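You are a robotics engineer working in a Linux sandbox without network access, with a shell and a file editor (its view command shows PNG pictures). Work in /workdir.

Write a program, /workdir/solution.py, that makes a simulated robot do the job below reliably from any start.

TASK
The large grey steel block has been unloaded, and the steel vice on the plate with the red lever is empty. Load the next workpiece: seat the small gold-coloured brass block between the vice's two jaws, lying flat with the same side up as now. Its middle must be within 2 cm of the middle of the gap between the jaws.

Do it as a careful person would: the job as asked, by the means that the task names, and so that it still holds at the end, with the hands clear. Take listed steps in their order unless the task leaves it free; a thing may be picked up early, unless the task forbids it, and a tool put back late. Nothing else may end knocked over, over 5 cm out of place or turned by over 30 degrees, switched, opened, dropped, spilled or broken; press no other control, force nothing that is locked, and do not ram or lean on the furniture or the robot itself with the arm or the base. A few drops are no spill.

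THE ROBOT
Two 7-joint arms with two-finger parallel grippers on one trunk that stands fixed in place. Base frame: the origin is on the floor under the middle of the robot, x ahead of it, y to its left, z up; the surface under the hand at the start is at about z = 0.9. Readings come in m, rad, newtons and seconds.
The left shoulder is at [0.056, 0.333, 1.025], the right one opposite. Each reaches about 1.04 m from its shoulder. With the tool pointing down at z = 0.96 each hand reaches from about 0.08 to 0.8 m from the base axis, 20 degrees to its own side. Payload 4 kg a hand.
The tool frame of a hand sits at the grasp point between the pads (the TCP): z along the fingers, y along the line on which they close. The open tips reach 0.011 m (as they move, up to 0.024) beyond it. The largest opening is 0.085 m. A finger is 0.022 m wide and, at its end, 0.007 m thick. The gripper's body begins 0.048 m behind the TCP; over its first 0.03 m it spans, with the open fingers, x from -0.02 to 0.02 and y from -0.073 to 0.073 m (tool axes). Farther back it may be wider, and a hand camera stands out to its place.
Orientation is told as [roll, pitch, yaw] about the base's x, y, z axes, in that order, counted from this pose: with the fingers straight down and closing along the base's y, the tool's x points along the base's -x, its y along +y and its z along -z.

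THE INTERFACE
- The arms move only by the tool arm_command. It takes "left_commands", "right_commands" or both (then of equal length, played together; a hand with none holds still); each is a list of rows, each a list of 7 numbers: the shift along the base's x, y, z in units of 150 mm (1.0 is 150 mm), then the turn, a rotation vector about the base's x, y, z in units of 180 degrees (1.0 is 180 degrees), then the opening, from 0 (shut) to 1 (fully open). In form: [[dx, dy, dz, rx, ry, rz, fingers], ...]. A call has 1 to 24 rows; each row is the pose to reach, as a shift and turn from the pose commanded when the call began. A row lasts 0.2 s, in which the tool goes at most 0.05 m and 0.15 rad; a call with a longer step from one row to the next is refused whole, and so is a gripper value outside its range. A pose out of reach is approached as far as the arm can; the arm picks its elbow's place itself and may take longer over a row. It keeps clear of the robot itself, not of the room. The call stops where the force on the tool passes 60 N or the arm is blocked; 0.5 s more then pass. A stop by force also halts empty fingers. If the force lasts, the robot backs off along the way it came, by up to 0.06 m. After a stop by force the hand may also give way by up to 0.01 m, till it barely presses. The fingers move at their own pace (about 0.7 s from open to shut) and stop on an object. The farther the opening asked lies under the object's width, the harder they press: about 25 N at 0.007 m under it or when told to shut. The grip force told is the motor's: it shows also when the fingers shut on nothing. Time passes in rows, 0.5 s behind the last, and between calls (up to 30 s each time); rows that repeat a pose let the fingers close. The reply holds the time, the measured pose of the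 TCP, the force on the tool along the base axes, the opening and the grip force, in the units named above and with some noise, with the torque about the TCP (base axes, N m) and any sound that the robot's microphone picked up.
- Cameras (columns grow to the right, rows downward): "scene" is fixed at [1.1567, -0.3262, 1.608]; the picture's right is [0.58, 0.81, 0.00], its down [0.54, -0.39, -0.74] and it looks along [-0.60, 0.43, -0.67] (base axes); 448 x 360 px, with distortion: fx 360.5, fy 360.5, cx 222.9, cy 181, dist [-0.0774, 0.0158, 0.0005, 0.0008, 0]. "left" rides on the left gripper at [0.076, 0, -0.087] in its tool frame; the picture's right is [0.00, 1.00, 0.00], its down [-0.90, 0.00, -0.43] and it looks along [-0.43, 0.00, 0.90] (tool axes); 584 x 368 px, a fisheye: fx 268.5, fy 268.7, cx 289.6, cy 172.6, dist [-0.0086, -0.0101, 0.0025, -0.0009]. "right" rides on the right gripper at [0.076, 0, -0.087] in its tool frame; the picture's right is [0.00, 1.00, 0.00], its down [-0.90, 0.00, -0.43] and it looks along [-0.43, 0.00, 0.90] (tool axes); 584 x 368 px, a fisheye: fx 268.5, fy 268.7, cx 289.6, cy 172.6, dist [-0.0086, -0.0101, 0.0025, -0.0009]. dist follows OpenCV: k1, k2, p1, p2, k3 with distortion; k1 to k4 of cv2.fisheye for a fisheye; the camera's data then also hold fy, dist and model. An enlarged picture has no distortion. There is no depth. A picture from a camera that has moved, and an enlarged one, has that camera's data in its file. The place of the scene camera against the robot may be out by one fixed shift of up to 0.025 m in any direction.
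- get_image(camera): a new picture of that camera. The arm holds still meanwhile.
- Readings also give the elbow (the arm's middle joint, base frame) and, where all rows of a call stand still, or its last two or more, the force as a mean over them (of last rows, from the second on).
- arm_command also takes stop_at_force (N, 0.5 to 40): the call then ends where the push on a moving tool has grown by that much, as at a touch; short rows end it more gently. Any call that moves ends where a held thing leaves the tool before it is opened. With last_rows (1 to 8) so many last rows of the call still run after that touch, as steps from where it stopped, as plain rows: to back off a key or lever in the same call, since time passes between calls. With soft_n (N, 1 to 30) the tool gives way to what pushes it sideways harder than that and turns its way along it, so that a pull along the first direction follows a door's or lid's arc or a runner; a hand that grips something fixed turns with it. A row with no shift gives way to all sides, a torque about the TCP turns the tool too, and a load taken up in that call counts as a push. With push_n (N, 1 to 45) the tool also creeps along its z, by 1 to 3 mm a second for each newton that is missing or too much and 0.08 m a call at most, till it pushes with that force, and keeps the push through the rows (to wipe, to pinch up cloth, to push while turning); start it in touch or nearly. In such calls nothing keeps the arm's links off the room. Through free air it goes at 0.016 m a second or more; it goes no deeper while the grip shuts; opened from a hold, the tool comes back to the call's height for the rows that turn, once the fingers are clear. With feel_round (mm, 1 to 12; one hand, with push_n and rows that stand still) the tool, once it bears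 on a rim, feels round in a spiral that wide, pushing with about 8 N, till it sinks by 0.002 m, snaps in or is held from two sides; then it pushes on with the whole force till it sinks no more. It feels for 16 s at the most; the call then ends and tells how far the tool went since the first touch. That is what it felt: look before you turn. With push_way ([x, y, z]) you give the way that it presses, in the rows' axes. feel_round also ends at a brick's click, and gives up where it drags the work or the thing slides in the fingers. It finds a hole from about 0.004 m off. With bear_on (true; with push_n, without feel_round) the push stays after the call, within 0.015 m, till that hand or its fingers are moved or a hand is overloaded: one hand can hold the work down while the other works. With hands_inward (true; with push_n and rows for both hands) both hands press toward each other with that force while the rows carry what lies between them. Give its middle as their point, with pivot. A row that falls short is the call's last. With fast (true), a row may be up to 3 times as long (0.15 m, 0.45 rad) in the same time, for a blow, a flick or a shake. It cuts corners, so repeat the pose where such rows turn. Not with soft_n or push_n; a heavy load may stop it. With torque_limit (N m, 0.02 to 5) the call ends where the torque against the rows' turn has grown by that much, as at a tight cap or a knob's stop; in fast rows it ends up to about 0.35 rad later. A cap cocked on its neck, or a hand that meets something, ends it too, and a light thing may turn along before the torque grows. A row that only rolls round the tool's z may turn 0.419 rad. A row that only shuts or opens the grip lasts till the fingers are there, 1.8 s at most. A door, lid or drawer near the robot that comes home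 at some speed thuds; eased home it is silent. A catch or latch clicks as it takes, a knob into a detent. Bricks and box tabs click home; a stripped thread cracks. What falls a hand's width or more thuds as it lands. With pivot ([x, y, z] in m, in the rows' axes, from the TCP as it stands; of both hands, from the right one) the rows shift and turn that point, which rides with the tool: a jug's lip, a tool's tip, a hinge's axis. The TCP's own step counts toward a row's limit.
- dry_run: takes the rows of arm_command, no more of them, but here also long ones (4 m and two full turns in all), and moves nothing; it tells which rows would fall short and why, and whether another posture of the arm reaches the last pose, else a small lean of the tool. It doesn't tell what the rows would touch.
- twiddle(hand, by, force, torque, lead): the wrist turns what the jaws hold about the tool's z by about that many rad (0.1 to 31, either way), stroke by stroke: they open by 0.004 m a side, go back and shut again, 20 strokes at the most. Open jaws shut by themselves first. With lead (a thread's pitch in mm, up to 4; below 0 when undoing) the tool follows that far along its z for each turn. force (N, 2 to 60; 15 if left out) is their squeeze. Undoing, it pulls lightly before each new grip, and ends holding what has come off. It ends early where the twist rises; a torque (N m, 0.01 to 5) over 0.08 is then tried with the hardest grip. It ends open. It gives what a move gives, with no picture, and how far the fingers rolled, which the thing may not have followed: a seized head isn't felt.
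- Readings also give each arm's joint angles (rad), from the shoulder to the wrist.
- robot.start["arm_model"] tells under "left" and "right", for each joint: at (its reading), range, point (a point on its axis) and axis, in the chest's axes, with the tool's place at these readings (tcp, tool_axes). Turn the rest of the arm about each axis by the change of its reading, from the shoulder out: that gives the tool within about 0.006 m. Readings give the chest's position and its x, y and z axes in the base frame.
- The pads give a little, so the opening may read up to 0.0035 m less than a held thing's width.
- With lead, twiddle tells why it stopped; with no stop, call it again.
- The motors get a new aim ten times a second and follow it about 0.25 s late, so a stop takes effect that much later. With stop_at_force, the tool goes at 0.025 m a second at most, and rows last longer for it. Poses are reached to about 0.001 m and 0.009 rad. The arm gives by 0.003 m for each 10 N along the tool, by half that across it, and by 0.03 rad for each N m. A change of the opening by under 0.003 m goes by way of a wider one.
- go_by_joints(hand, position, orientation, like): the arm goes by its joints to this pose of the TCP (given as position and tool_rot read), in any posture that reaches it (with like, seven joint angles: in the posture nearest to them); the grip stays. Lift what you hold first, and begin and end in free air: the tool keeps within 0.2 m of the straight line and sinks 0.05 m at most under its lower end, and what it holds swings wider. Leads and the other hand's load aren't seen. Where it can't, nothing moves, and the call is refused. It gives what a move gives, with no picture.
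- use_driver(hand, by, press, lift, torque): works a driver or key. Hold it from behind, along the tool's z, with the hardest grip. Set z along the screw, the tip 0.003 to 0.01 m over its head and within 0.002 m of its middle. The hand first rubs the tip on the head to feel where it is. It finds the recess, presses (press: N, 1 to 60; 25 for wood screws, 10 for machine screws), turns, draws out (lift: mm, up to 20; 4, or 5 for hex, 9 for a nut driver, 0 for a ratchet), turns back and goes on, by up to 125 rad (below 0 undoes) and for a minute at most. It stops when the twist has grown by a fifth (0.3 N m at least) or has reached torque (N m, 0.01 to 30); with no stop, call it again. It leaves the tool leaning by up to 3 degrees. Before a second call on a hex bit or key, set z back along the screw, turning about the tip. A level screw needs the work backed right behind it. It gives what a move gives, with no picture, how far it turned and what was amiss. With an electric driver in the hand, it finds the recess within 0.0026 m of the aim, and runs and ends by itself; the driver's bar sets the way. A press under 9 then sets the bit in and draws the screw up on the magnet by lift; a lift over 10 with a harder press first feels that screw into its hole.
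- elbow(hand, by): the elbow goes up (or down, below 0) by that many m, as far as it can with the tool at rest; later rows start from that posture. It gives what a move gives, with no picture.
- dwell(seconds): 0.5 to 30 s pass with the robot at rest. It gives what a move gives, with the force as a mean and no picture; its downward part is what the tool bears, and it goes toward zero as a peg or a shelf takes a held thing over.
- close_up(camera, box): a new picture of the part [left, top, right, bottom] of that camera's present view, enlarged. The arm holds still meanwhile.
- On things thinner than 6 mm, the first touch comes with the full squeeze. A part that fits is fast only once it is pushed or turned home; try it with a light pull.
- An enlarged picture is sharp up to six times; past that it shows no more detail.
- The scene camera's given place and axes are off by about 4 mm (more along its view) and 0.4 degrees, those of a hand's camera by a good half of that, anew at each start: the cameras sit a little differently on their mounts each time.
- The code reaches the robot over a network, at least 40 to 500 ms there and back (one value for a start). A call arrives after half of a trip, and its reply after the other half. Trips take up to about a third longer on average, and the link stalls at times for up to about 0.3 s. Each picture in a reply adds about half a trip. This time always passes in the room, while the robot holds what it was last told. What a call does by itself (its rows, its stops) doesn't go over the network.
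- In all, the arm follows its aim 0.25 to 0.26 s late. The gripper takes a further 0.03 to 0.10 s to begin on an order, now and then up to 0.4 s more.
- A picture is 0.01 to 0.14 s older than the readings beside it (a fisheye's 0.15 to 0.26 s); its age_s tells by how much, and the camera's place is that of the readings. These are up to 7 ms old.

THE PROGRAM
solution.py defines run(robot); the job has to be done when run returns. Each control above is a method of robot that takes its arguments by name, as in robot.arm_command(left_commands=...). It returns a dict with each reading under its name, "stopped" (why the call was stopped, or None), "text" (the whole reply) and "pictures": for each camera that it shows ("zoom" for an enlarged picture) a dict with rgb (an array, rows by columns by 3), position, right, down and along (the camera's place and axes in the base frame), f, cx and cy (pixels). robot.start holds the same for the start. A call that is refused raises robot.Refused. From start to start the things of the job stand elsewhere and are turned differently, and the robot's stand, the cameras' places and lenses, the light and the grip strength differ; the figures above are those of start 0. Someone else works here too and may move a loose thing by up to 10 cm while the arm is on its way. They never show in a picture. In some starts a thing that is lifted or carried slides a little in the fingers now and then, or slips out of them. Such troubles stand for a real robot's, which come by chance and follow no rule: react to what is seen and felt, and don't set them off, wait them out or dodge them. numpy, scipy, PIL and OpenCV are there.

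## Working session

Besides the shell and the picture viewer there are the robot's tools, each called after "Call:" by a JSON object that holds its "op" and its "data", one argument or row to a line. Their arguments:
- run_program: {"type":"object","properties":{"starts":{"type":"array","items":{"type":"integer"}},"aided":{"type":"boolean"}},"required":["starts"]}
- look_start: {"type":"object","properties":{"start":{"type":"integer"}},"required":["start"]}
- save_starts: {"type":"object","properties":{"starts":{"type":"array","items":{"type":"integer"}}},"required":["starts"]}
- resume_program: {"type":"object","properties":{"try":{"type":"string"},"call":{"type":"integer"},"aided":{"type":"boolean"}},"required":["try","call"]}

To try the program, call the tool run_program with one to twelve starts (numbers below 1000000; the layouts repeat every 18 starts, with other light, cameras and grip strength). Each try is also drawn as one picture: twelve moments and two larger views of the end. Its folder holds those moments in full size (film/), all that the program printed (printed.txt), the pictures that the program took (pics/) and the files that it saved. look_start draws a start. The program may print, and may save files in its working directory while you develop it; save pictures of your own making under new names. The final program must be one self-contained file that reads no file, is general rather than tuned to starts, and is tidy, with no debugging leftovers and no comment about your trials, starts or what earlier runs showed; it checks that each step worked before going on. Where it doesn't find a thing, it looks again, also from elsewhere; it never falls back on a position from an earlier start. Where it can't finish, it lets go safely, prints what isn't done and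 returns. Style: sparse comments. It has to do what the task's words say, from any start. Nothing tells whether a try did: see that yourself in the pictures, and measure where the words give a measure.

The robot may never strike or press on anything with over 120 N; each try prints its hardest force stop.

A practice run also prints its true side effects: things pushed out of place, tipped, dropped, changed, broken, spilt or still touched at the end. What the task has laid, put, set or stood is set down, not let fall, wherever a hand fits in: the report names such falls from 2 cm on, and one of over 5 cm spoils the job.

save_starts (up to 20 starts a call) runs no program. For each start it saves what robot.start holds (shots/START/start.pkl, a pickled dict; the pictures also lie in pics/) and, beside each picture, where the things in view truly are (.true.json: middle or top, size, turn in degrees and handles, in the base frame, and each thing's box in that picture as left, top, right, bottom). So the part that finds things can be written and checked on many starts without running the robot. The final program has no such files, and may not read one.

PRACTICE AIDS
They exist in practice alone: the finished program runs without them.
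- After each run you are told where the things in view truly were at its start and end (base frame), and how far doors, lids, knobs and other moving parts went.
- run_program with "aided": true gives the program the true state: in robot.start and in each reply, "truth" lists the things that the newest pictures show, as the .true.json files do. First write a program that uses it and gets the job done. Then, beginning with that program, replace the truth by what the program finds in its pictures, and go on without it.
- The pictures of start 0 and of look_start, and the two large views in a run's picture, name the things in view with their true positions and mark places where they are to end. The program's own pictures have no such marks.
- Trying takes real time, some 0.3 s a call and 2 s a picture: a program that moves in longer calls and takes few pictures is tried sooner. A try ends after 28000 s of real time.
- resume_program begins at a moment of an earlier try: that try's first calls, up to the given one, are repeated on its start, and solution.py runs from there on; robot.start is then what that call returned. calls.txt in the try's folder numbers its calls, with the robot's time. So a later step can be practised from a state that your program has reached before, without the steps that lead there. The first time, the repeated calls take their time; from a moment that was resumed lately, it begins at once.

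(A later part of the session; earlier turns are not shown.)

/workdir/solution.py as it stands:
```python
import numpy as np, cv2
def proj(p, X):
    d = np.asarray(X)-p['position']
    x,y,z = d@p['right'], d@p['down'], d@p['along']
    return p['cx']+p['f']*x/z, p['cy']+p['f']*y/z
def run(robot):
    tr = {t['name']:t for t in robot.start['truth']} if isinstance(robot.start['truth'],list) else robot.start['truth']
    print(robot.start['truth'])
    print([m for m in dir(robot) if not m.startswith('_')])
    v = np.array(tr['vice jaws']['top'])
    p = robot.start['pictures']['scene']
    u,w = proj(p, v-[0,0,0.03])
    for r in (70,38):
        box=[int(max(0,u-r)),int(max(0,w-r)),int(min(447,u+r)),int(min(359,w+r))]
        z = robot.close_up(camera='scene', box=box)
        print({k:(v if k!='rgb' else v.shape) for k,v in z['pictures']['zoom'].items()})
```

Call:
{"op": "run_program", "data": {
  "starts": [16,3,7,13],
  "aided": true
}}

```text
start 16: the program ran to its end; ended at 0 s after 2 calls; force stops 0; side effects: none; picture: runs/002_start16/film.png
truly, at the start (base frame, m): brass blank middle [0.718, -0.044, 0.915], turned -77.0 degrees; vice jaws top [0.9, 0.0, 1.012], turned -109.0 degrees; large grey steel block middle [0.33, 0.3, 0.983], turned -90.0 degrees; red T-handle vice wrench middle [0.549, -0.176, 0.912], turned -85.0 degrees; blue shop rag middle [0.572, 0.368, 0.901]; swarf tin middle [0.54, -0.295, 0.925], turned -90.0 degrees
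truly, at the end (base frame, m): brass blank middle [0.718, -0.044, 0.915], turned -77.0 degrees; vice jaws top [0.9, 0.0, 1.012], turned -109.0 degrees; large grey steel block middle [0.33, 0.3, 0.983], turned -90.0 degrees; red T-handle vice wrench middle [0.549, -0.176, 0.912], turned -85.0 degrees; blue shop rag middle [0.572, 0.368, 0.901]; swarf tin middle [0.54, -0.295, 0.925], turned -90.0 degrees
[{'name': 'brass blank', 'centre': [0.718, -0.044, 0.915], 'size': [0.06, 0.05, 0.03], 'yaw': -77.0, 'tilt': 0, 'foot_top_z': [0.9, 0.93]}, {'name': 'vice jaws', 'top': [0.9, 0.0, 1.012], 'size': [0.12, 0.064], 'yaw': -109.0}, {'name': 'large grey steel block', 'centre': [0.33, 0.3, 0.983], 'size': [0.178, 0.065, 0.166], 'yaw': -90.0, 'tilt': 0, 'foot_top_z': [0.9, 1.066]}, {'name': 'red T-handle vice wrench', 'centre': [0.549, -0.176, 0.912], 'size': [0.11, 0.152, 0.025], 'yaw': -85.0, 'tilt': 1, 'foot_top_z': [0.899, 0.925]}, {'name': 'blue shop rag', 'centre': [0.572, 0.368, 0.901], 'corners': [[0.682, 0.264, 0.901], [0.676, 0.481, 0.901], [0.456, 0.477, 0.901], [0.462, 0.259, 0.901]], 'top_z': 0.902}, {'name': 'swarf tin', 'centre': [0.54, -0.295, 0.925], 'size': [0.09, 0.088, 0.05], 'yaw': -90.0, 'tilt': 0, 'foot_top_z': [0.9, 0.95]}]
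['Refused', 'start']
{'position': array([0.625 , 0.6259, 1.5938]), 'right': array([-0.9995, -0.0325,  0.    ]), 'down': array([-0.0195,  0.6004, -0.7994]), 'along': array([ 0.026 , -0.799 , -0.6008]), 'f': 1119.2, 'cx': 557.7, 'cy': 38.3, 'age_s': 0.08, 'rgb': (358, 448, 3)}
{'position': array([0.625 , 0.6259, 1.5938]), 'right': array([-0.9995, -0.0325,  0.    ]), 'down': array([-0.0195,  0.6004, -0.7994]), 'along': array([ 0.026 , -0.799 , -0.6008]), 'f': 2073.6, 'cx': 838.5, 'cy': -79.5, 'age_s': 0.1, 'rgb': (358, 448, 3)}

start 3: the program ran to its end; ended at 1 s after 2 calls; force stops 0; side effects: none; picture: runs/002_start3/film.png
truly, at the start (base frame, m): brass blank middle [0.479, -0.065, 0.915], turned -160.0 degrees; vice jaws top [0.9, 0.0, 1.012], turned -109.0 degrees; large grey steel block middle [0.33, 0.3, 0.983], turned -90.0 degrees; red T-handle vice wrench middle [0.508, -0.251, 0.912], turned -85.0 degrees; swarf tin middle [0.499, -0.37, 0.925], turned -90.0 degrees; swarf curl middle [0.506, -0.37, 0.909], turned -87.0 degrees; swarf curl middle [0.519, -0.373, 0.909], turned -81.0 degrees; blue shop rag middle [0.572, 0.368, 0.901]
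truly, at the end (base frame, m): brass blank middle [0.479, -0.065, 0.915], turned -160.0 degrees; vice jaws top [0.9, 0.0, 1.012], turned -109.0 degrees; large grey steel block middle [0.33, 0.3, 0.983], turned -90.0 degrees; red T-handle vice wrench middle [0.508, -0.251, 0.912], turned -85.0 degrees; swarf tin middle [0.499, -0.37, 0.925], turned -90.0 degrees; swarf curl middle [0.506, -0.37, 0.909], turned -87.0 degrees; swarf curl middle [0.519, -0.373, 0.909], turned -81.0 degrees; blue shop rag middle [0.572, 0.368, 0.901]
[{'name': 'brass blank', 'centre': [0.479, -0.065, 0.915], 'size': [0.06, 0.05, 0.03], 'yaw': -160.0, 'tilt': 0, 'foot_top_z': [0.9, 0.93]}, {'name': 'vice jaws', 'top': [0.9, 0.0, 1.012], 'size': [0.12, 0.064], 'yaw': -109.0}, {'name': 'large grey steel block', 'centre': [0.33, 0.3, 0.983], 'size': [0.178, 0.065, 0.166], 'yaw': -90.0, 'tilt': 0, 'foot_top_z': [0.9, 1.066]}, {'name': 'red T-handle vice wrench', 'centre': [0.508, -0.251, 0.912], 'size': [0.11, 0.152, 0.025], 'yaw': -85.0, 'tilt': 1, 'foot_top_z': [0.899, 0.925]}, {'name': 'swarf tin', 'centre': [0.499, -0.37, 0.925], 'size': [0.09, 0.088, 0.05], 'yaw': -90.0, 'tilt': 0, 'foot_top_z': [0.9, 0.95]}, {'name': 'swarf curl', 'centre': [0.506, -0.37, 0.909], 'size': [0.024, 0.01, 0.011], 'yaw': -87.0, 'tilt': 0, 'foot_top_z': [0.904, 0.915]}, {'name': 'swarf curl', 'centre': [0.519, -0.373, 0.909], 'size': [0.024, 0.01, 0.011], 'yaw': -81.0, 'tilt': 0, 'foot_top_z': [0.904, 0.915]}, {'name': 'blue shop rag', 'centre': [0.572, 0.368, 0.901], 'corners': [[0.682, 0.264, 0.901], [0.676, 0.481, 0.901], [0.456, 0.477, 0.901], [0.462, 0.259, 0.901]], 'top_z': 0.902}]
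['Refused', 'start']
{'position': array([ 0.1604, -0.5155,  1.545 ]), 'right': array([ 0.8102, -0.5861,  0.    ]), 'down': array([-0.3256, -0.45  , -0.8316]), 'along': array([ 0.4874,  0.6737, -0.5554]), 'f': 1096.4, 'cx': -97.9, 'cy': 184.4, 'age_s': 0.073, 'rgb': (358, 448, 3)}
{'position': array([ 0.1604, -0.5155,  1.545 ]), 'right': array([ 0.8102, -0.5861,  0.    ]), 'down': array([-0.3256, -0.45  , -0.8316]), 'along': array([ 0.4874,  0.6737, -0.5554]), 'f': 2029.5, 'cx': -368.7, 'cy': 188.7, 'age_s': 0.068, 'rgb': (358, 448, 3)}

start 7: the program ran to its end; ended at 1 s after 2 calls; force stops 0; side effects: none; picture: runs/002_start7/film.png
truly, at the start (base frame, m): brass blank middle [0.483, 0.178, 0.915], turned -23.0 degrees; vice jaws top [0.9, 0.0, 1.012], turned -109.0 degrees; large grey steel block middle [0.33, 0.3, 0.983], turned -90.0 degrees; red T-handle vice wrench middle [0.549, -0.191, 0.912], turned -85.0 degrees; swarf curl middle [0.52, -0.31, 0.909], turned -99.0 degrees; swarf tin middle [0.54, -0.31, 0.925], turned -90.0 degrees; swarf curl middle [0.533, -0.313, 0.909], turned -93.0 degrees; swarf curl middle [0.547, -0.31, 0.909], turned -87.0 degrees; blue shop rag middle [0.572, 0.368, 0.901]
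truly, at the end (base frame, m): brass blank middle [0.483, 0.178, 0.915], turned -23.0 degrees; vice jaws top [0.9, 0.0, 1.012], turned -109.0 degrees; large grey steel block middle [0.33, 0.3, 0.983], turned -90.0 degrees; red T-handle vice wrench middle [0.549, -0.191, 0.912], turned -85.0 degrees; swarf curl middle [0.52, -0.31, 0.909], turned -99.0 degrees; swarf tin middle [0.54, -0.31, 0.925], turned -90.0 degrees; swarf curl middle [0.533, -0.313, 0.909], turned -93.0 degrees; swarf curl middle [0.547, -0.31, 0.909], turned -87.0 degrees; blue shop rag middle [0.572, 0.368, 0.901]
[{'name': 'brass blank', 'centre': [0.483, 0.178, 0.915], 'size': [0.06, 0.05, 0.03], 'yaw': -23.0, 'tilt': 0, 'foot_top_z': [0.9, 0.93]}, {'name': 'vice jaws', 'top': [0.9, 0.0, 1.012], 'size': [0.12, 0.064], 'yaw': -109.0}, {'name': 'large grey steel block', 'centre': [0.33, 0.3, 0.983], 'size': [0.178, 0.065, 0.166], 'yaw': -90.0, 'tilt': 0, 'foot_top_z': [0.9, 1.066]}, {'name': 'red T-handle vice wrench', 'centre': [0.549, -0.191, 0.912], 'size': [0.11, 0.152, 0.025], 'yaw': -85.0, 'tilt': 1, 'foot_top_z': [0.899, 0.925]}, {'name': 'swarf curl', 'centre': [0.52, -0.31, 0.909], 'size': [0.024, 0.01, 0.011], 'yaw': -99.0, 'tilt': 0, 'foot_top_z': [0.904, 0.915]}, {'name': 'swarf tin', 'centre': [0.54, -0.31, 0.925], 'size': [0.09, 0.088, 0.05], 'yaw': -90.0, 'tilt': 0, 'foot_top_z': [0.9, 0.95]}, {'name': 'swarf curl', 'centre': [0.533, -0.313, 0.909], 'size': [0.024, 0.01, 0.011], 'yaw': -93.0, 'tilt': 0, 'foot_top_z': [0.904, 0.915]}, {'name': 'swarf curl', 'centre': [0.547, -0.31, 0.909], 'size': [0.024, 0.01, 0.011], 'yaw': -87.0, 'tilt': 0, 'foot_top_z': [0.904, 0.915]}, {'name': 'blue shop rag', 'centre': [0.572, 0.368, 0.901], 'corners': [[0.682, 0.264, 0.901], [0.676, 0.481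, 0.901], [0.456, 0.477, 0.901], [0.462, 0.259, 0.901]], 'top_z': 0.902}]
['Refused', 'start']
{'position': array([ 0.7931, -0.4976,  1.6596]), 'right': array([0.9482, 0.3177, 0.    ]), 'down': array([ 0.2242, -0.6692, -0.7084]), 'along': array([-0.2251,  0.6717, -0.7058]), 'f': 949.4, 'cx': -96.0, 'cy': -32.3, 'age_s': 0.091, 'rgb': (358, 448, 3)}
{'position': array([ 0.7931, -0.4976,  1.6596]), 'right': array([0.9482, 0.3177, 0.    ]), 'down': array([ 0.2242, -0.6692, -0.7084]), 'along': array([-0.2251,  0.6717, -0.7058]), 'f': 1755.4, 'cx': -362.4, 'cy': -207.0, 'age_s': 0.095, 'rgb': (358, 448, 3)}

start 13: the program ran to its end; ended at 0 s after 2 calls; force stops 0; side effects: none; picture: runs/002_start13/film.png
truly, at the start (base frame, m): brass blank middle [0.562, 0.078, 0.915], turned -112.0 degrees; vice jaws top [0.95, 0.0, 1.012], turned -109.0 degrees; large grey steel block middle [0.38, 0.3, 0.983], turned -90.0 degrees; red T-handle vice wrench middle [0.599, -0.108, 0.912], turned -85.0 degrees; swarf tin middle [0.59, -0.227, 0.925], turned -90.0 degrees
truly, at the end (base frame, m): brass blank middle [0.562, 0.078, 0.915], turned -112.0 degrees; vice jaws top [0.95, 0.0, 1.012], turned -109.0 degrees; large grey steel block middle [0.38, 0.3, 0.983], turned -90.0 degrees; red T-handle vice wrench middle [0.599, -0.108, 0.912], turned -85.0 degrees; swarf tin middle [0.59, -0.227, 0.925], turned -90.0 degrees
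[{'name': 'brass blank', 'centre': [0.562, 0.078, 0.915], 'size': [0.06, 0.05, 0.03], 'yaw': -112.0, 'tilt': 0, 'foot_top_z': [0.9, 0.93]}, {'name': 'vice jaws', 'top': [0.95, 0.0, 1.012], 'size': [0.12, 0.064], 'yaw': -109.0}, {'name': 'large grey steel block', 'centre': [0.38, 0.3, 0.983], 'size': [0.178, 0.065, 0.166], 'yaw': -90.0, 'tilt': 0, 'foot_top_z': [0.9, 1.066]}, {'name': 'red T-handle vice wrench', 'centre': [0.599, -0.108, 0.912], 'size': [0.11, 0.152, 0.025], 'yaw': -85.0, 'tilt': 1, 'foot_top_z': [0.899, 0.925]}, {'name': 'swarf tin', 'centre': [0.59, -0.227, 0.925], 'size': [0.09, 0.088, 0.05], 'yaw': -90.0, 'tilt': 0, 'foot_top_z': [0.9, 0.95]}]
['Refused', 'start']
{'position': array([1.1897, 0.0457, 1.6796]), 'right': array([-0.0316,  0.9995,  0.    ]), 'down': array([ 0.7783,  0.0246, -0.6275]), 'along': array([-0.6271, -0.0198, -0.7787]), 'f': 875.4, 'cx': 276.1, 'cy': -127.9, 'age_s': 0.02, 'rgb': (358, 448, 3)}
{'position': array([1.1897, 0.0457, 1.6796]), 'right': array([-0.0316,  0.9995,  0.    ]), 'down': array([ 0.7783,  0.0246, -0.6275]), 'along': array([-0.6271, -0.0198, -0.7787]), 'f': 1500.4, 'cx': 312.1, 'cy': -365.9, 'age_s': 0.04, 'rgb': (358, 448, 3)}
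```

```bash
cd /workdir; ls -R runs/002_start16; cat runs/002_start16/calls.txt; python3 -c "
from PIL import Image
import glob
im=Image.new('RGB',(448*4,358*2))
for i,s in enumerate([16,3,7,13]):
    for j,f in enumerate(sorted(glob.glob(f'runs/002_start{s}/pics/*zoom*.png'))):
        im.paste(Image.open(f),(448*i,358*j))
im.save('/tmp/z.png')
"
```

```text
runs/002_start16:
calls.txt
film
film.png
pics
printed.txt
solution.py

runs/002_start16/film:
00_0s.png
01_0s.png
02_0s.png
03_0s.png
04_0s.png
05_0s.png
06_0s.png
07_0s.png
08_0s.png
09_0s.png
10_0s.png
11_0s.png

runs/002_start16/pics:
000_left.json
000_left.png
000_right.json
000_right.png
000_scene.json
000_scene.png
001_zoom.json
001_zoom.png
002_zoom.json
002_zoom.png
1 0.1 s close_up
2 0.2 s close_up
```

View /tmp/z.png

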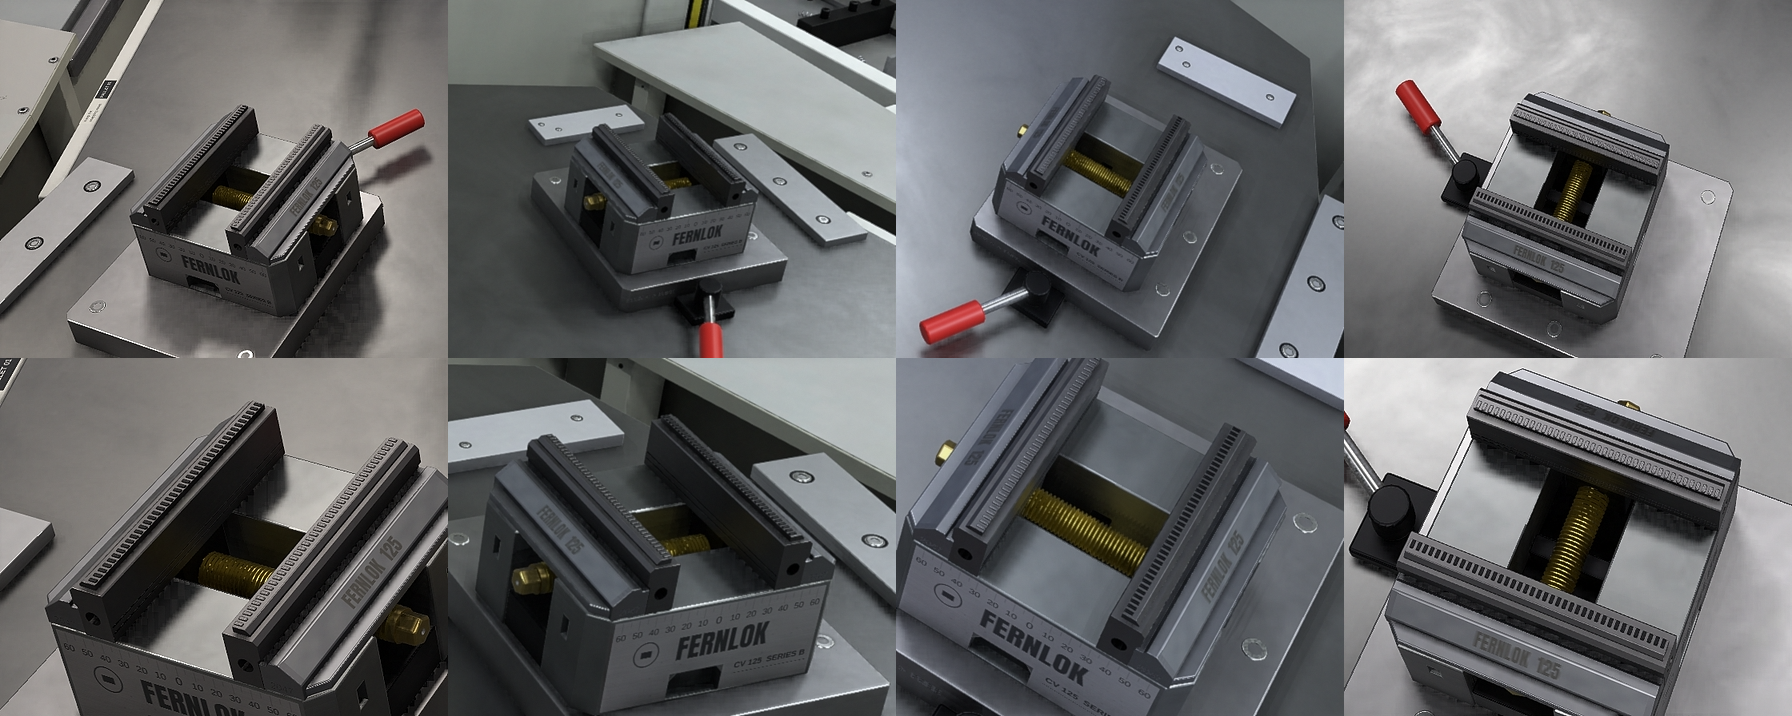

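View /workdir/runs/002_start16/film.png

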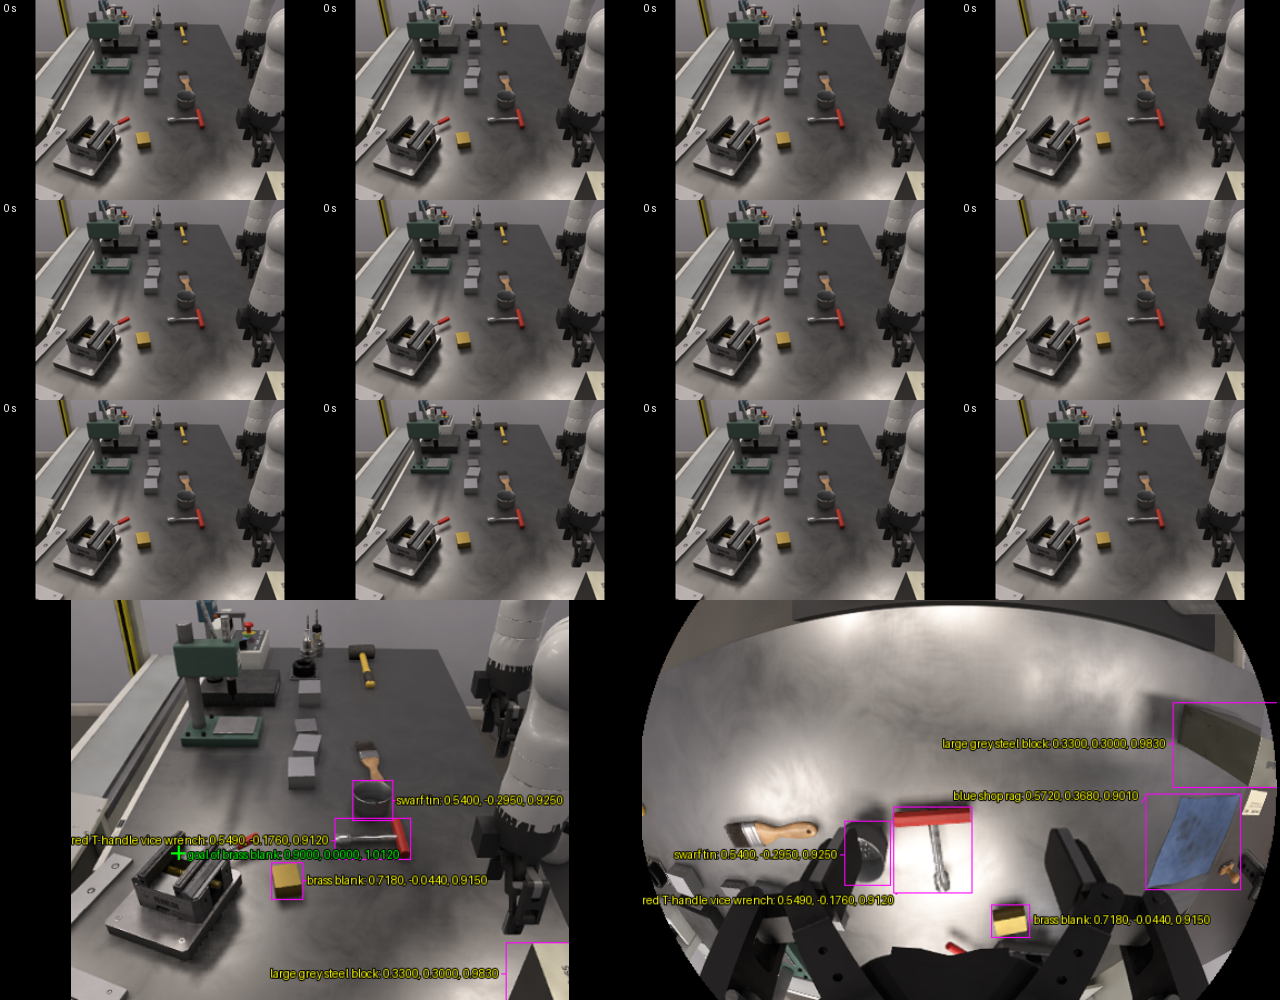

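```bash
mkdir -p /workdir/dev; cd /workdir; cat > dev/base.py <<'EOF'
import numpy as np, cv2
from scipy.spatial.transform import Rotation as Rot

DOWN = np.diag([-1.0, 1.0, -1.0])
UP = np.array([0.0, 0.0, 1.0])

def heading(a):
    return np.array([np.cos(a), np.sin(a), 0.0])

def tool_frame(azimuth, tilt):
    z = np.sin(tilt) * heading(azimuth) - np.cos(tilt) * UP
    x = np.cos(tilt) * heading(azimuth) + np.sin(tilt) * UP
    return np.column_stack([x, np.cross(z, x), z])

class Hand:
    def __init__(self, robot, side):
        self.robot, self.side, self.grip = robot, side, 1.0
        self.read(robot.start)
    def read(self, r):
        s = self.side
        self.last = r
        self.p = np.array(r[s + '_position'])
        self.R = Rot.from_euler('xyz', r[s + '_tool_rot']).as_matrix() @ DOWN
        self.q = np.array(r[s + '_joint angles'])
        self.width = r[s + '_grip_width']
        self.force = np.array(r[s + '_contact_force'])
        self.elbow = np.array(r[s + '_elbow'])
    def rows(self, p, R, step=0.04, turn=0.13):
        d = p - self.p
        w = Rot.from_matrix(R @ self.R.T).as_rotvec()
        n = int(max(1, np.ceil(np.linalg.norm(d) / step), np.ceil(np.linalg.norm(w) / turn)))
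        return [[*(d * k / n / 0.15), *(w * k / n / np.pi), self.grip] for k in range(1, n + 1)]
    def move(self, p=None, R=None, step=0.04, turn=0.13, **kw):
        p = self.p if p is None else np.array(p, float)
        R = self.R if R is None else R
        while True:
            rows = self.rows(p, R, step, turn)
            r = self.robot.arm_command(**{self.side + '_commands': rows[:24]}, **kw)
            self.read(r)
            if len(rows) <= 24 or r['stopped']:
                break
        print(self.side, 'move', np.round(p, 3), 'err', np.round(self.p - p, 4), round(Rot.from_matrix(R @ self.R.T).magnitude(), 3), 'q', self.q, 'elbow', self.elbow, 'F', self.force, 'w', self.width, r['stopped'])
        return r
    def fingers(self, g):
        self.grip = g
        r = self.robot.arm_command(**{self.side + '_commands': [[0, 0, 0, 0, 0, 0, g]]})
        self.read(r)
        print('fingers', g, self.width, r[self.side + '_grip_force'], self.force, r['stopped'])
EOF
cat dev/base.py > solution.py; cat >> solution.py <<'EOF'

def run(robot):
    tr = {t['name']:t for t in robot.start['truth']}
    v = np.array(tr['vice jaws']['top']); b = np.array(tr['brass blank']['centre'])
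    az = np.radians(tr['vice jaws']['yaw']+90)
    L, Rh = Hand(robot,'left'), Hand(robot,'right')
    r = Rh.move([0.33,-0.42,1.22]); print(r['text'], r.keys(), r['pictures'].keys())
    L.move([0.45,0.12,1.2])
    L.move(None, tool_frame(np.radians(-100),0))
    L.move(None, tool_frame(az,0))
    L.move(b+[0,0,0.12], tool_frame(az,np.radians(30)))
    robot.get_image(camera='left')
    robot.close_up(camera='left', box=[200,80,380,260])
    L.move(b+[0,0,0.25], tool_frame(az,np.radians(30)))
    n = heading(az)
    for back,up,tilt in [(0.2,0.15,45),(0.13,0.10,45),(0.07,0.07,50),(0.03,0.045,55)]:
        p = v-back*n+up*UP; R = tool_frame(az,np.radians(tilt))
        print(robot.dry_run(left_commands=L.rows(p,R)[-1:])['text'])
        L.move(p, R)
        robot.get_image(camera='left')
        robot.close_up(camera='left', box=[140,20,440,320])
    robot.get_image(camera='scene')
EOF
```

```text
(no output)
```

Call:
{"op": "run_program", "data": {
  "starts": [13],
  "aided": true
}}

```text
start 13: the program ran to its end; ended at 22 s after 25 calls; force stops 0; side effects: none; picture: runs/003_start13/film.png
truly, at the start (base frame, m): brass blank middle [0.562, 0.078, 0.915], turned -112.0 degrees; vice jaws top [0.95, 0.0, 1.012], turned -109.0 degrees; large grey steel block middle [0.38, 0.3, 0.983], turned -90.0 degrees; red T-handle vice wrench middle [0.599, -0.108, 0.912], turned -85.0 degrees; swarf tin middle [0.59, -0.227, 0.925], turned -90.0 degrees
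truly, at the end (base frame, m): brass blank middle [0.562, 0.078, 0.915], turned -112.0 degrees; vice jaws top [0.95, 0.0, 1.012], turned -109.0 degrees; front vice jaw middle [0.91, 0.014, 0.996], slid to 0.0004 (shut -0.012, open 0.022); brass vice spindle middle [0.947, 0.001, 0.969], turned to -65.0 degrees (shut -3960.0, open 2160.0); back vice jaw middle [0.99, -0.014, 0.996], slid to 0.0004 (shut -0.012, open 0.022); steel centring vice middle [0.95, 0.0, 0.945], turned -109.0 degrees; red plate lock lever middle [0.881, -0.126, 0.923], turned to 0.0 degrees (shut 0.0, open 60.0); paint brush middle [0.58, -0.417, 0.908], turned -82.0 degrees; red T-handle vice wrench middle [0.599, -0.108, 0.912], turned -85.0 degrees; aluminium blank middle [0.76, -0.347, 0.92], turned -86.0 degrees; swarf tin middle [0.59, -0.227, 0.925], turned -90.0 degrees
truly, parts that move: front vice jaw slides from -12 (shut) to 22 (open) mm: 0.4 at the start, 0.4 to 0.4 on the way, 0.4 at the end; red plate lock lever turns from 0 (shut) to 60 (open) degrees: 0 at the start, 0 to 0 on the way, 0 at the end; brass vice spindle turns from -3960 (shut) to 2160 (open) degrees: -65 at the start, -65 to -65 on the way, -65 at the end; back vice jaw slides from -12 (shut) to 22 (open) mm: 0.4 at the start, 0.4 to 0.4 on the way, 0.4 at the end
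1, 0.0]
right_grip_width: 0.0853
right_grip_force: 0.1
right_joint angles: [1.309, -0.318, 1.141, 1.368, 0.3, 1.895, 3.054]
right_elbow: [0.0359, -0.4549, 1.4285]
right joints allow a turn about the tool's z of: [6.283, -0.349]
chest position: [-0.0001, -0.0001, 1.0247]
chest axes: [[1.0, 0.0001, 0.0], [-0.0001, 1.0, 0.0], [0.0, 0.0, 1.0]] dict_keys(['stopped', 'text', 't', 'left_position', 'left_tool_rot', 'left_contact_force', 'left_moment', 'left_grip_width', 'left_grip_force', 'left_joint angles', 'left_elbow', 'right_position', 'right_tool_rot', 'right_contact_force', 'right_moment', 'right_grip_width', 'right_grip_force', 'right_joint angles', 'right_elbow', "right joints allow a turn about the tool's z of", 'chest position', 'chest axes', 'truth', 'pictures']) dict_keys([])
left move [0.45 0.12 1.2 ] err [ 0.0014 -0.0007 -0.0027] 0.002 q [ 0.489  0.346 -0.003  0.948  0.     1.85   2.651] elbow [0.1878 0.2683 1.4221] F [-0.2  0.3 -1.3] w 0.0853 None
left move [0.451 0.119 1.197] err [-0.0016  0.0013  0.003 ] 0.005 q [ 0.637  0.34   0.248  0.949 -0.08   1.861  1.321] elbow [0.1788 0.2501 1.4217] F [0.6 0.7 1. ] w 0.0853 None
left move [0.45  0.121 1.2  ] err [-0.0005 -0.0009 -0.0001] 0.006 q [ 0.791  0.347  0.515  0.965 -0.175  1.861 -0.019] elbow [0.1677 0.2295 1.4183] F [ 0.1 -0.5 -0.3] w 0.0853 None
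left move [0.562 0.078 1.035] err [ 0.0012  0.     -0.0001] 0.008 q [ 0.86   0.307  0.466  1.691 -0.126  0.661 -0.044] elbow [0.148  0.2359 1.4265] F [ 0.6 -0.6 -0.7] w 0.0853 None
left move [0.562 0.078 1.165] err [-0.0012  0.0004 -0.0031] 0.008 q [ 0.901  0.23   0.522  1.381 -0.087  1.037 -0.059] elbow [0.1238 0.2536 1.4359] F [-0.1 -1.1 -1. ] w 0.0853 None
every row is in reach
left move [0.761 0.065 1.162] err [-0.0005  0.0009  0.006 ] 0.011 q [ 0.614  0.55   0.469  1.056 -0.351  0.799  0.162] elbow [0.2432 0.2072 1.3813] F [-0.2  0.4 -0.5] w 0.0853 None
every row is in reach
left move [0.827 0.042 1.112] err [-0.0018 -0.0037 -0.0034] 0.002 q [ 0.539  0.759  0.426  0.853 -0.398  0.796  0.155] elbow [0.3136 0.1859 1.3269] F [ 0.7  0.  -1. ] w 0.0853 None
every row is in reach
left move [0.884 0.023 1.082] err [0.0005 0.0005 0.0028] 0.007 q [ 0.485  0.908  0.403  0.684 -0.428  0.73   0.147] elbow [0.3593 0.1797 1.2807] F [ 0.1 -0.6  0.8] w 0.0853 None
every row is in reach
left move [0.922 0.01  1.057] err [-0.0006  0.0001  0.001 ] 0.004 q [ 0.471  0.995  0.377  0.661 -0.449  0.569  0.168] elbow [0.3783 0.1724 1.2551] F [-0.7 -0.7  0. ] w 0.0853 None
```

```bash
cd /workdir; ls runs/003_start13/pics; cat > dev/mont.py <<'EOF'
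import sys, glob
from PIL import Image
def mont(files, out, cols=3, scale=1.0):
    ims=[Image.open(f).convert('RGB') for f in files]
    ims=[i.resize((int(i.width*scale),int(i.height*scale)),Image.LANCZOS) for i in ims]
    w=max(i.width for i in ims); h=max(i.height for i in ims)
    m=Image.new('RGB',(w*min(cols,len(ims)),h*((len(ims)+cols-1)//cols)))
    for k,i in enumerate(ims): m.paste(i,(w*(k%cols),h*(k//cols)))
    m.save(out)
if __name__=='__main__':
    mont(sys.argv[4:], sys.argv[1], int(sys.argv[2]), float(sys.argv[3]))
EOF
python3 dev/mont.py /tmp/m.png 3 1 $(ls runs/003_start13/pics/*.png | grep -v 000_); head -30 runs/003_start13/printed.txt
```

```text
000_left.json
000_left.png
000_right.json
000_right.png
000_scene.json
000_scene.png
007_left.json
007_left.png
008_zoom.json
008_zoom.png
013_left.json
013_left.png
014_zoom.json
014_zoom.png
017_left.json
017_left.png
018_zoom.json
018_zoom.png
022_left.json
022_left.png
023_zoom.json
023_zoom.png
026_left.json
026_left.png
027_zoom.json
027_zoom.png
028_scene.json
028_scene.png
right move [ 0.33 -0.42  1.22] err [ 0.0015 -0.0004 -0.0014] 0.005 q [ 1.309 -0.318  1.141  1.368  0.3    1.895  3.054] elbow [ 0.0359 -0.4549  1.4285] F [-1.1  0.7  0. ] w 0.0853 None
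t: 3.3
left_position: [0.3374, 0.1661, 1.2172]
left_tool_rot: [0.001, 0.0, 0.0]
left_contact_force: [-0.6, -0.6, 0.5]
left_moment: [-0.02, -0.06, -0.02]
left_grip_width: 0.0853
left_grip_force: 0.1
left_joint angles: [0.52, 0.044, -0.01, 1.265, 0.0, 1.833, 2.611]
left_elbow: [0.0803, 0.3267, 1.4455]
right_position: [0.3315, -0.4204, 1.2186]
right_tool_rot: [0.005, 0.0, 0.002]
right_contact_force: [-1.1, 0.7, 0.0]
right_moment: [0.0, 0.01, 0.0]
right_grip_width: 0.0853
right_grip_force: 0.1
right_joint angles: [1.309, -0.318, 1.141, 1.368, 0.3, 1.895, 3.054]
right_elbow: [0.0359, -0.4549, 1.4285]
right joints allow a turn about the tool's z of: [6.283, -0.349]
chest position: [-0.0001, -0.0001, 1.0247]
chest axes: [[1.0, 0.0001, 0.0], [-0.0001, 1.0, 0.0], [0.0, 0.0, 1.0]] dict_keys(['stopped', 'text', 't', 'left_position', 'left_tool_rot', 'left_contact_force', 'left_moment', 'left_grip_width', 'left_grip_force', 'left_joint angles', 'left_elbow', 'right_position', 'right_tool_rot', 'right_contact_force', 'right_moment', 'right_grip_width', 'right_grip_force', 'right_joint angles', 'right_elbow', "right joints allow a turn about the tool's z of", 'chest position', 'chest axes', 'truth', 'pictures']) dict_keys([])
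left move [0.45 0.12 1.2 ] err [ 0.0014 -0.0007 -0.0027] 0.002 q [ 0.489  0.346 -0.003  0.948  0.     1.85   2.651] elbow [0.1878 0.2683 1.4221] F [-0.2  0.3 -1.3] w 0.0853 None
left move [0.451 0.119 1.197] err [-0.0016  0.0013  0.003 ] 0.005 q [ 0.637  0.34   0.248  0.949 -0.08   1.861  1.321] elbow [0.1788 0.2501 1.4217] F [0.6 0.7 1. ] w 0.0853 None
left move [0.45  0.121 1.2  ] err [-0.0005 -0.0009 -0.0001] 0.006 q [ 0.791  0.347  0.515  0.965 -0.175  1.861 -0.019] elbow [0.1677 0.2295 1.4183] F [ 0.1 -0.5 -0.3] w 0.0853 None
left move [0.562 0.078 1.035] err [ 0.0012  0.     -0.0001] 0.008 q [ 0.86   0.307  0.466  1.691 -0.126  0.661 -0.044] elbow [0.148  0.2359 1.4265] F [ 0.6 -0.6 -0.7] w 0.0853 None
left move [0.562 0.078 1.165] err [-0.0012  0.0004 -0.0031] 0.008 q [ 0.901  0.23   0.522  1.381 -0.087  1.037 -0.059] elbow [0.1238 0.2536 1.4359] F [-0.1 -1.1 -1. ] w 0.0853 None
every row is in reach
left move [0.761 0.065 1.162] err [-0.0005  0.0009  0.006 ] 0.011 q [ 0.614  0.55   0.469  1.056 -0.351  0.799  0.162] elbow [0.2432 0.2072 1.3813] F [-0.2  0.4 -0.5] w 0.0853 None
every row is in reach
left move [0.827 0.042 1.112] err [-0.0018 -0.0037 -0.0034] 0.002 q [ 0.539  0.759  0.426  0.853 -0.398  0.796  0.155] elbow [0.3136 0.1859 1.3269] F [ 0.7  0.  -1. ] w 0.0853 None
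```

View /tmp/m.png

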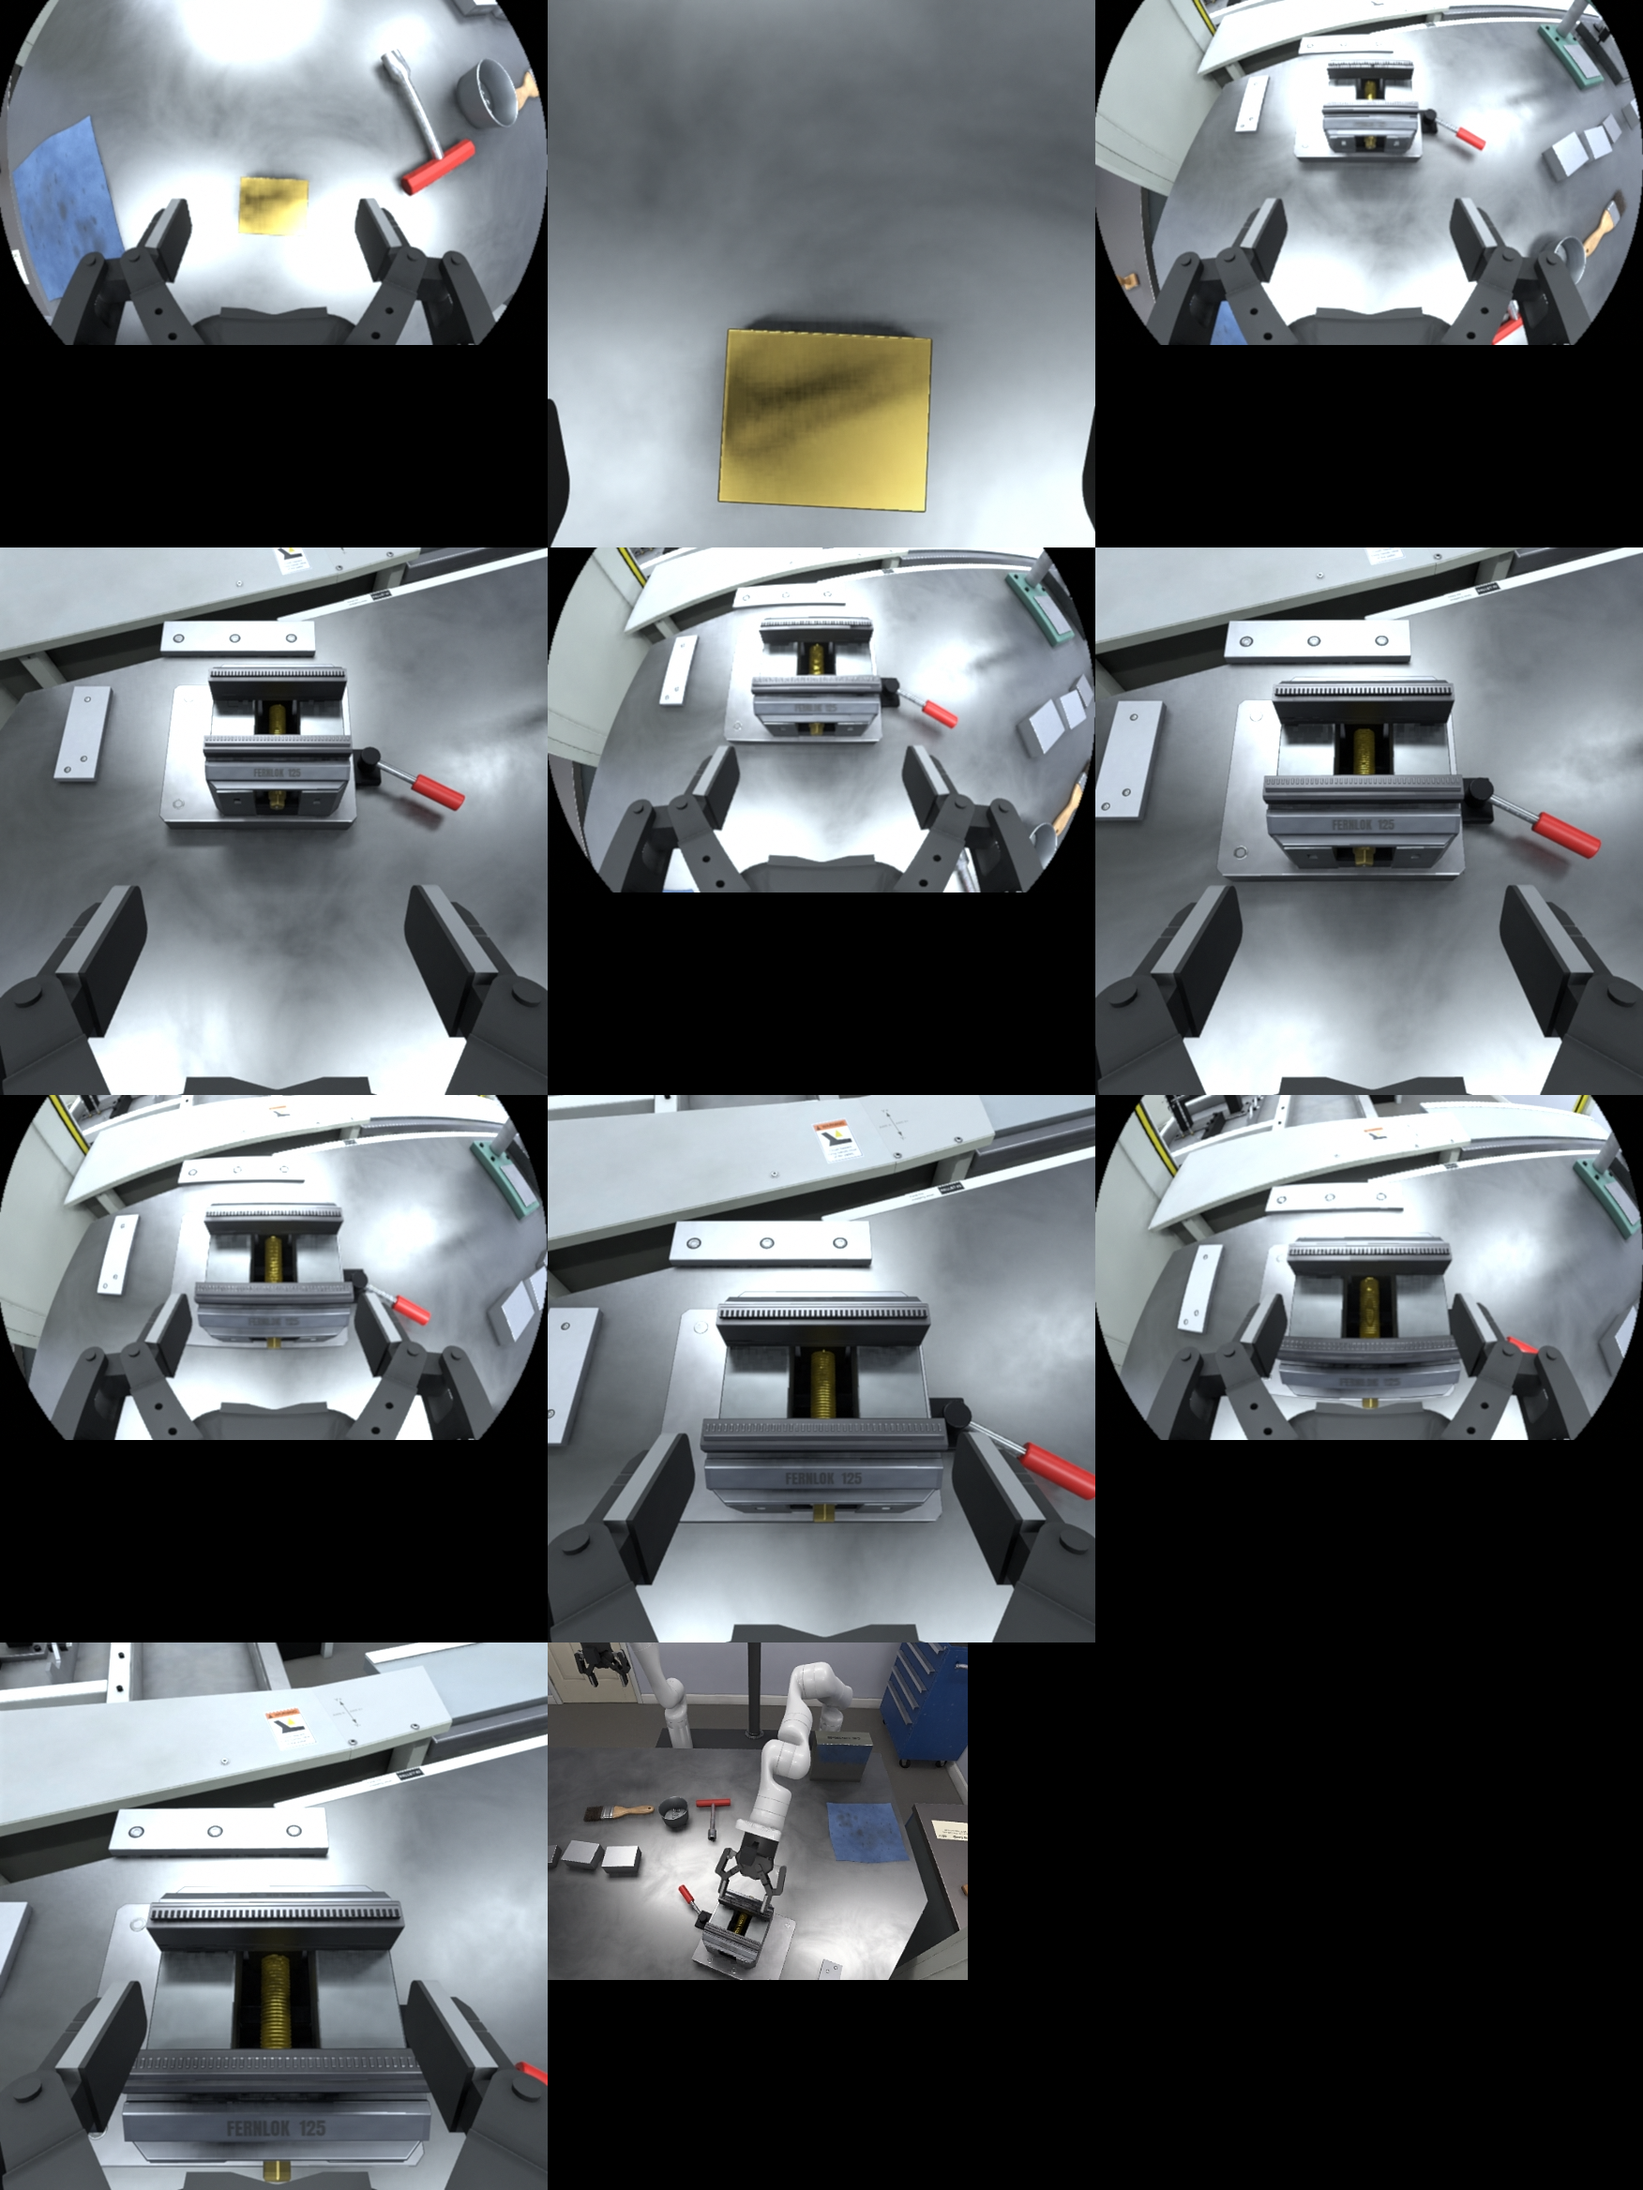

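```bash
cd /workdir; cat > dev/cam.py <<'EOF'
import numpy as np, cv2, json
def load(path):
    p=json.load(open(path[:-4]+'.json'))
    p={k:(np.array(v) if isinstance(v,list) else v) for k,v in p.items()}
    p['rgb']=cv2.imread(path)[:,:,::-1].copy()
    return p
def project(pic, X):
    d = np.asarray(X, float) - pic['position']
    x, y, z = d @ pic['right'], d @ pic['down'], d @ pic['along']
    k = pic.get('dist')
    if pic.get('model') == 'fisheye':
        r = np.hypot(x, y) + 1e-12
        t = np.arctan2(r, z)
        s = t * (1 + k[0] * t**2 + k[1] * t**4 + k[2] * t**6 + k[3] * t**8) / r
        x, y = x * s, y * s
    else:
        x, y = x / z, y / z
        if k is not None:
            r2 = x * x + y * y
            s = 1 + k[0] * r2 + k[1] * r2**2 + k[4] * r2**3
            x, y = (x * s + 2 * k[2] * x * y + k[3] * (r2 + 2 * x * x), y * s + k[2] * (r2 + 2 * y * y) + 2 * k[3] * x * y)
    return np.stack([pic['cx'] + pic['f'] * x, pic['cy'] + pic.get('fy', pic['f']) * y], -1)
def grid(path,out,box,scale=3,gamma=0.6):
    im=cv2.imread(path); l,t,r,b=box
    im=((im/255.)**gamma*255).astype(np.uint8)
    im=cv2.resize(im[t:b,l:r],None,fx=scale,fy=scale,interpolation=cv2.INTER_CUBIC)
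    for x in range((l+19)//20*20,r,20):
        X=int((x-l+.5)*scale); cv2.line(im,(X,0),(X,8),(0,255,0)); cv2.putText(im,str(x),(X-12,20),0,0.4,(0,255,0))
        for y in range((t+19)//20*20,b,20): cv2.circle(im,(X,int((y-t+.5)*scale)),1,(0,255,0),-1)
    for y in range((t+19)//20*20,b,20):
        Y=int((y-t+.5)*scale); cv2.line(im,(0,Y),(8,Y),(0,255,0)); cv2.putText(im,str(y),(10,Y+4),0,0.4,(0,255,0))
    cv2.imwrite(out,im)
EOF
cd dev; python3 -c "
from cam import *
grid('../runs/002_start3/pics/002_zoom.png','/tmp/a.png',(0,0,448,358),3)
grid('../runs/002_start16/pics/002_zoom.png','/tmp/b.png',(0,0,448,358),3)
grid('../runs/003_start13/pics/023_zoom.png','/tmp/c.png',(100,180,500,500),3)
"; cat ../runs/003_start13/pics/023_zoom.json
```

```text
{"position": [0.8673, 0.0293, 1.199], "right": [-0.3261, -0.9453, 0.0042], "down": [-0.8633, 0.296, -0.4088], "along": [0.3852, -0.1368, -0.9126], "f": 401.2, "cx": 290.8, "cy": 298.5, "age_s": 0.236}
```

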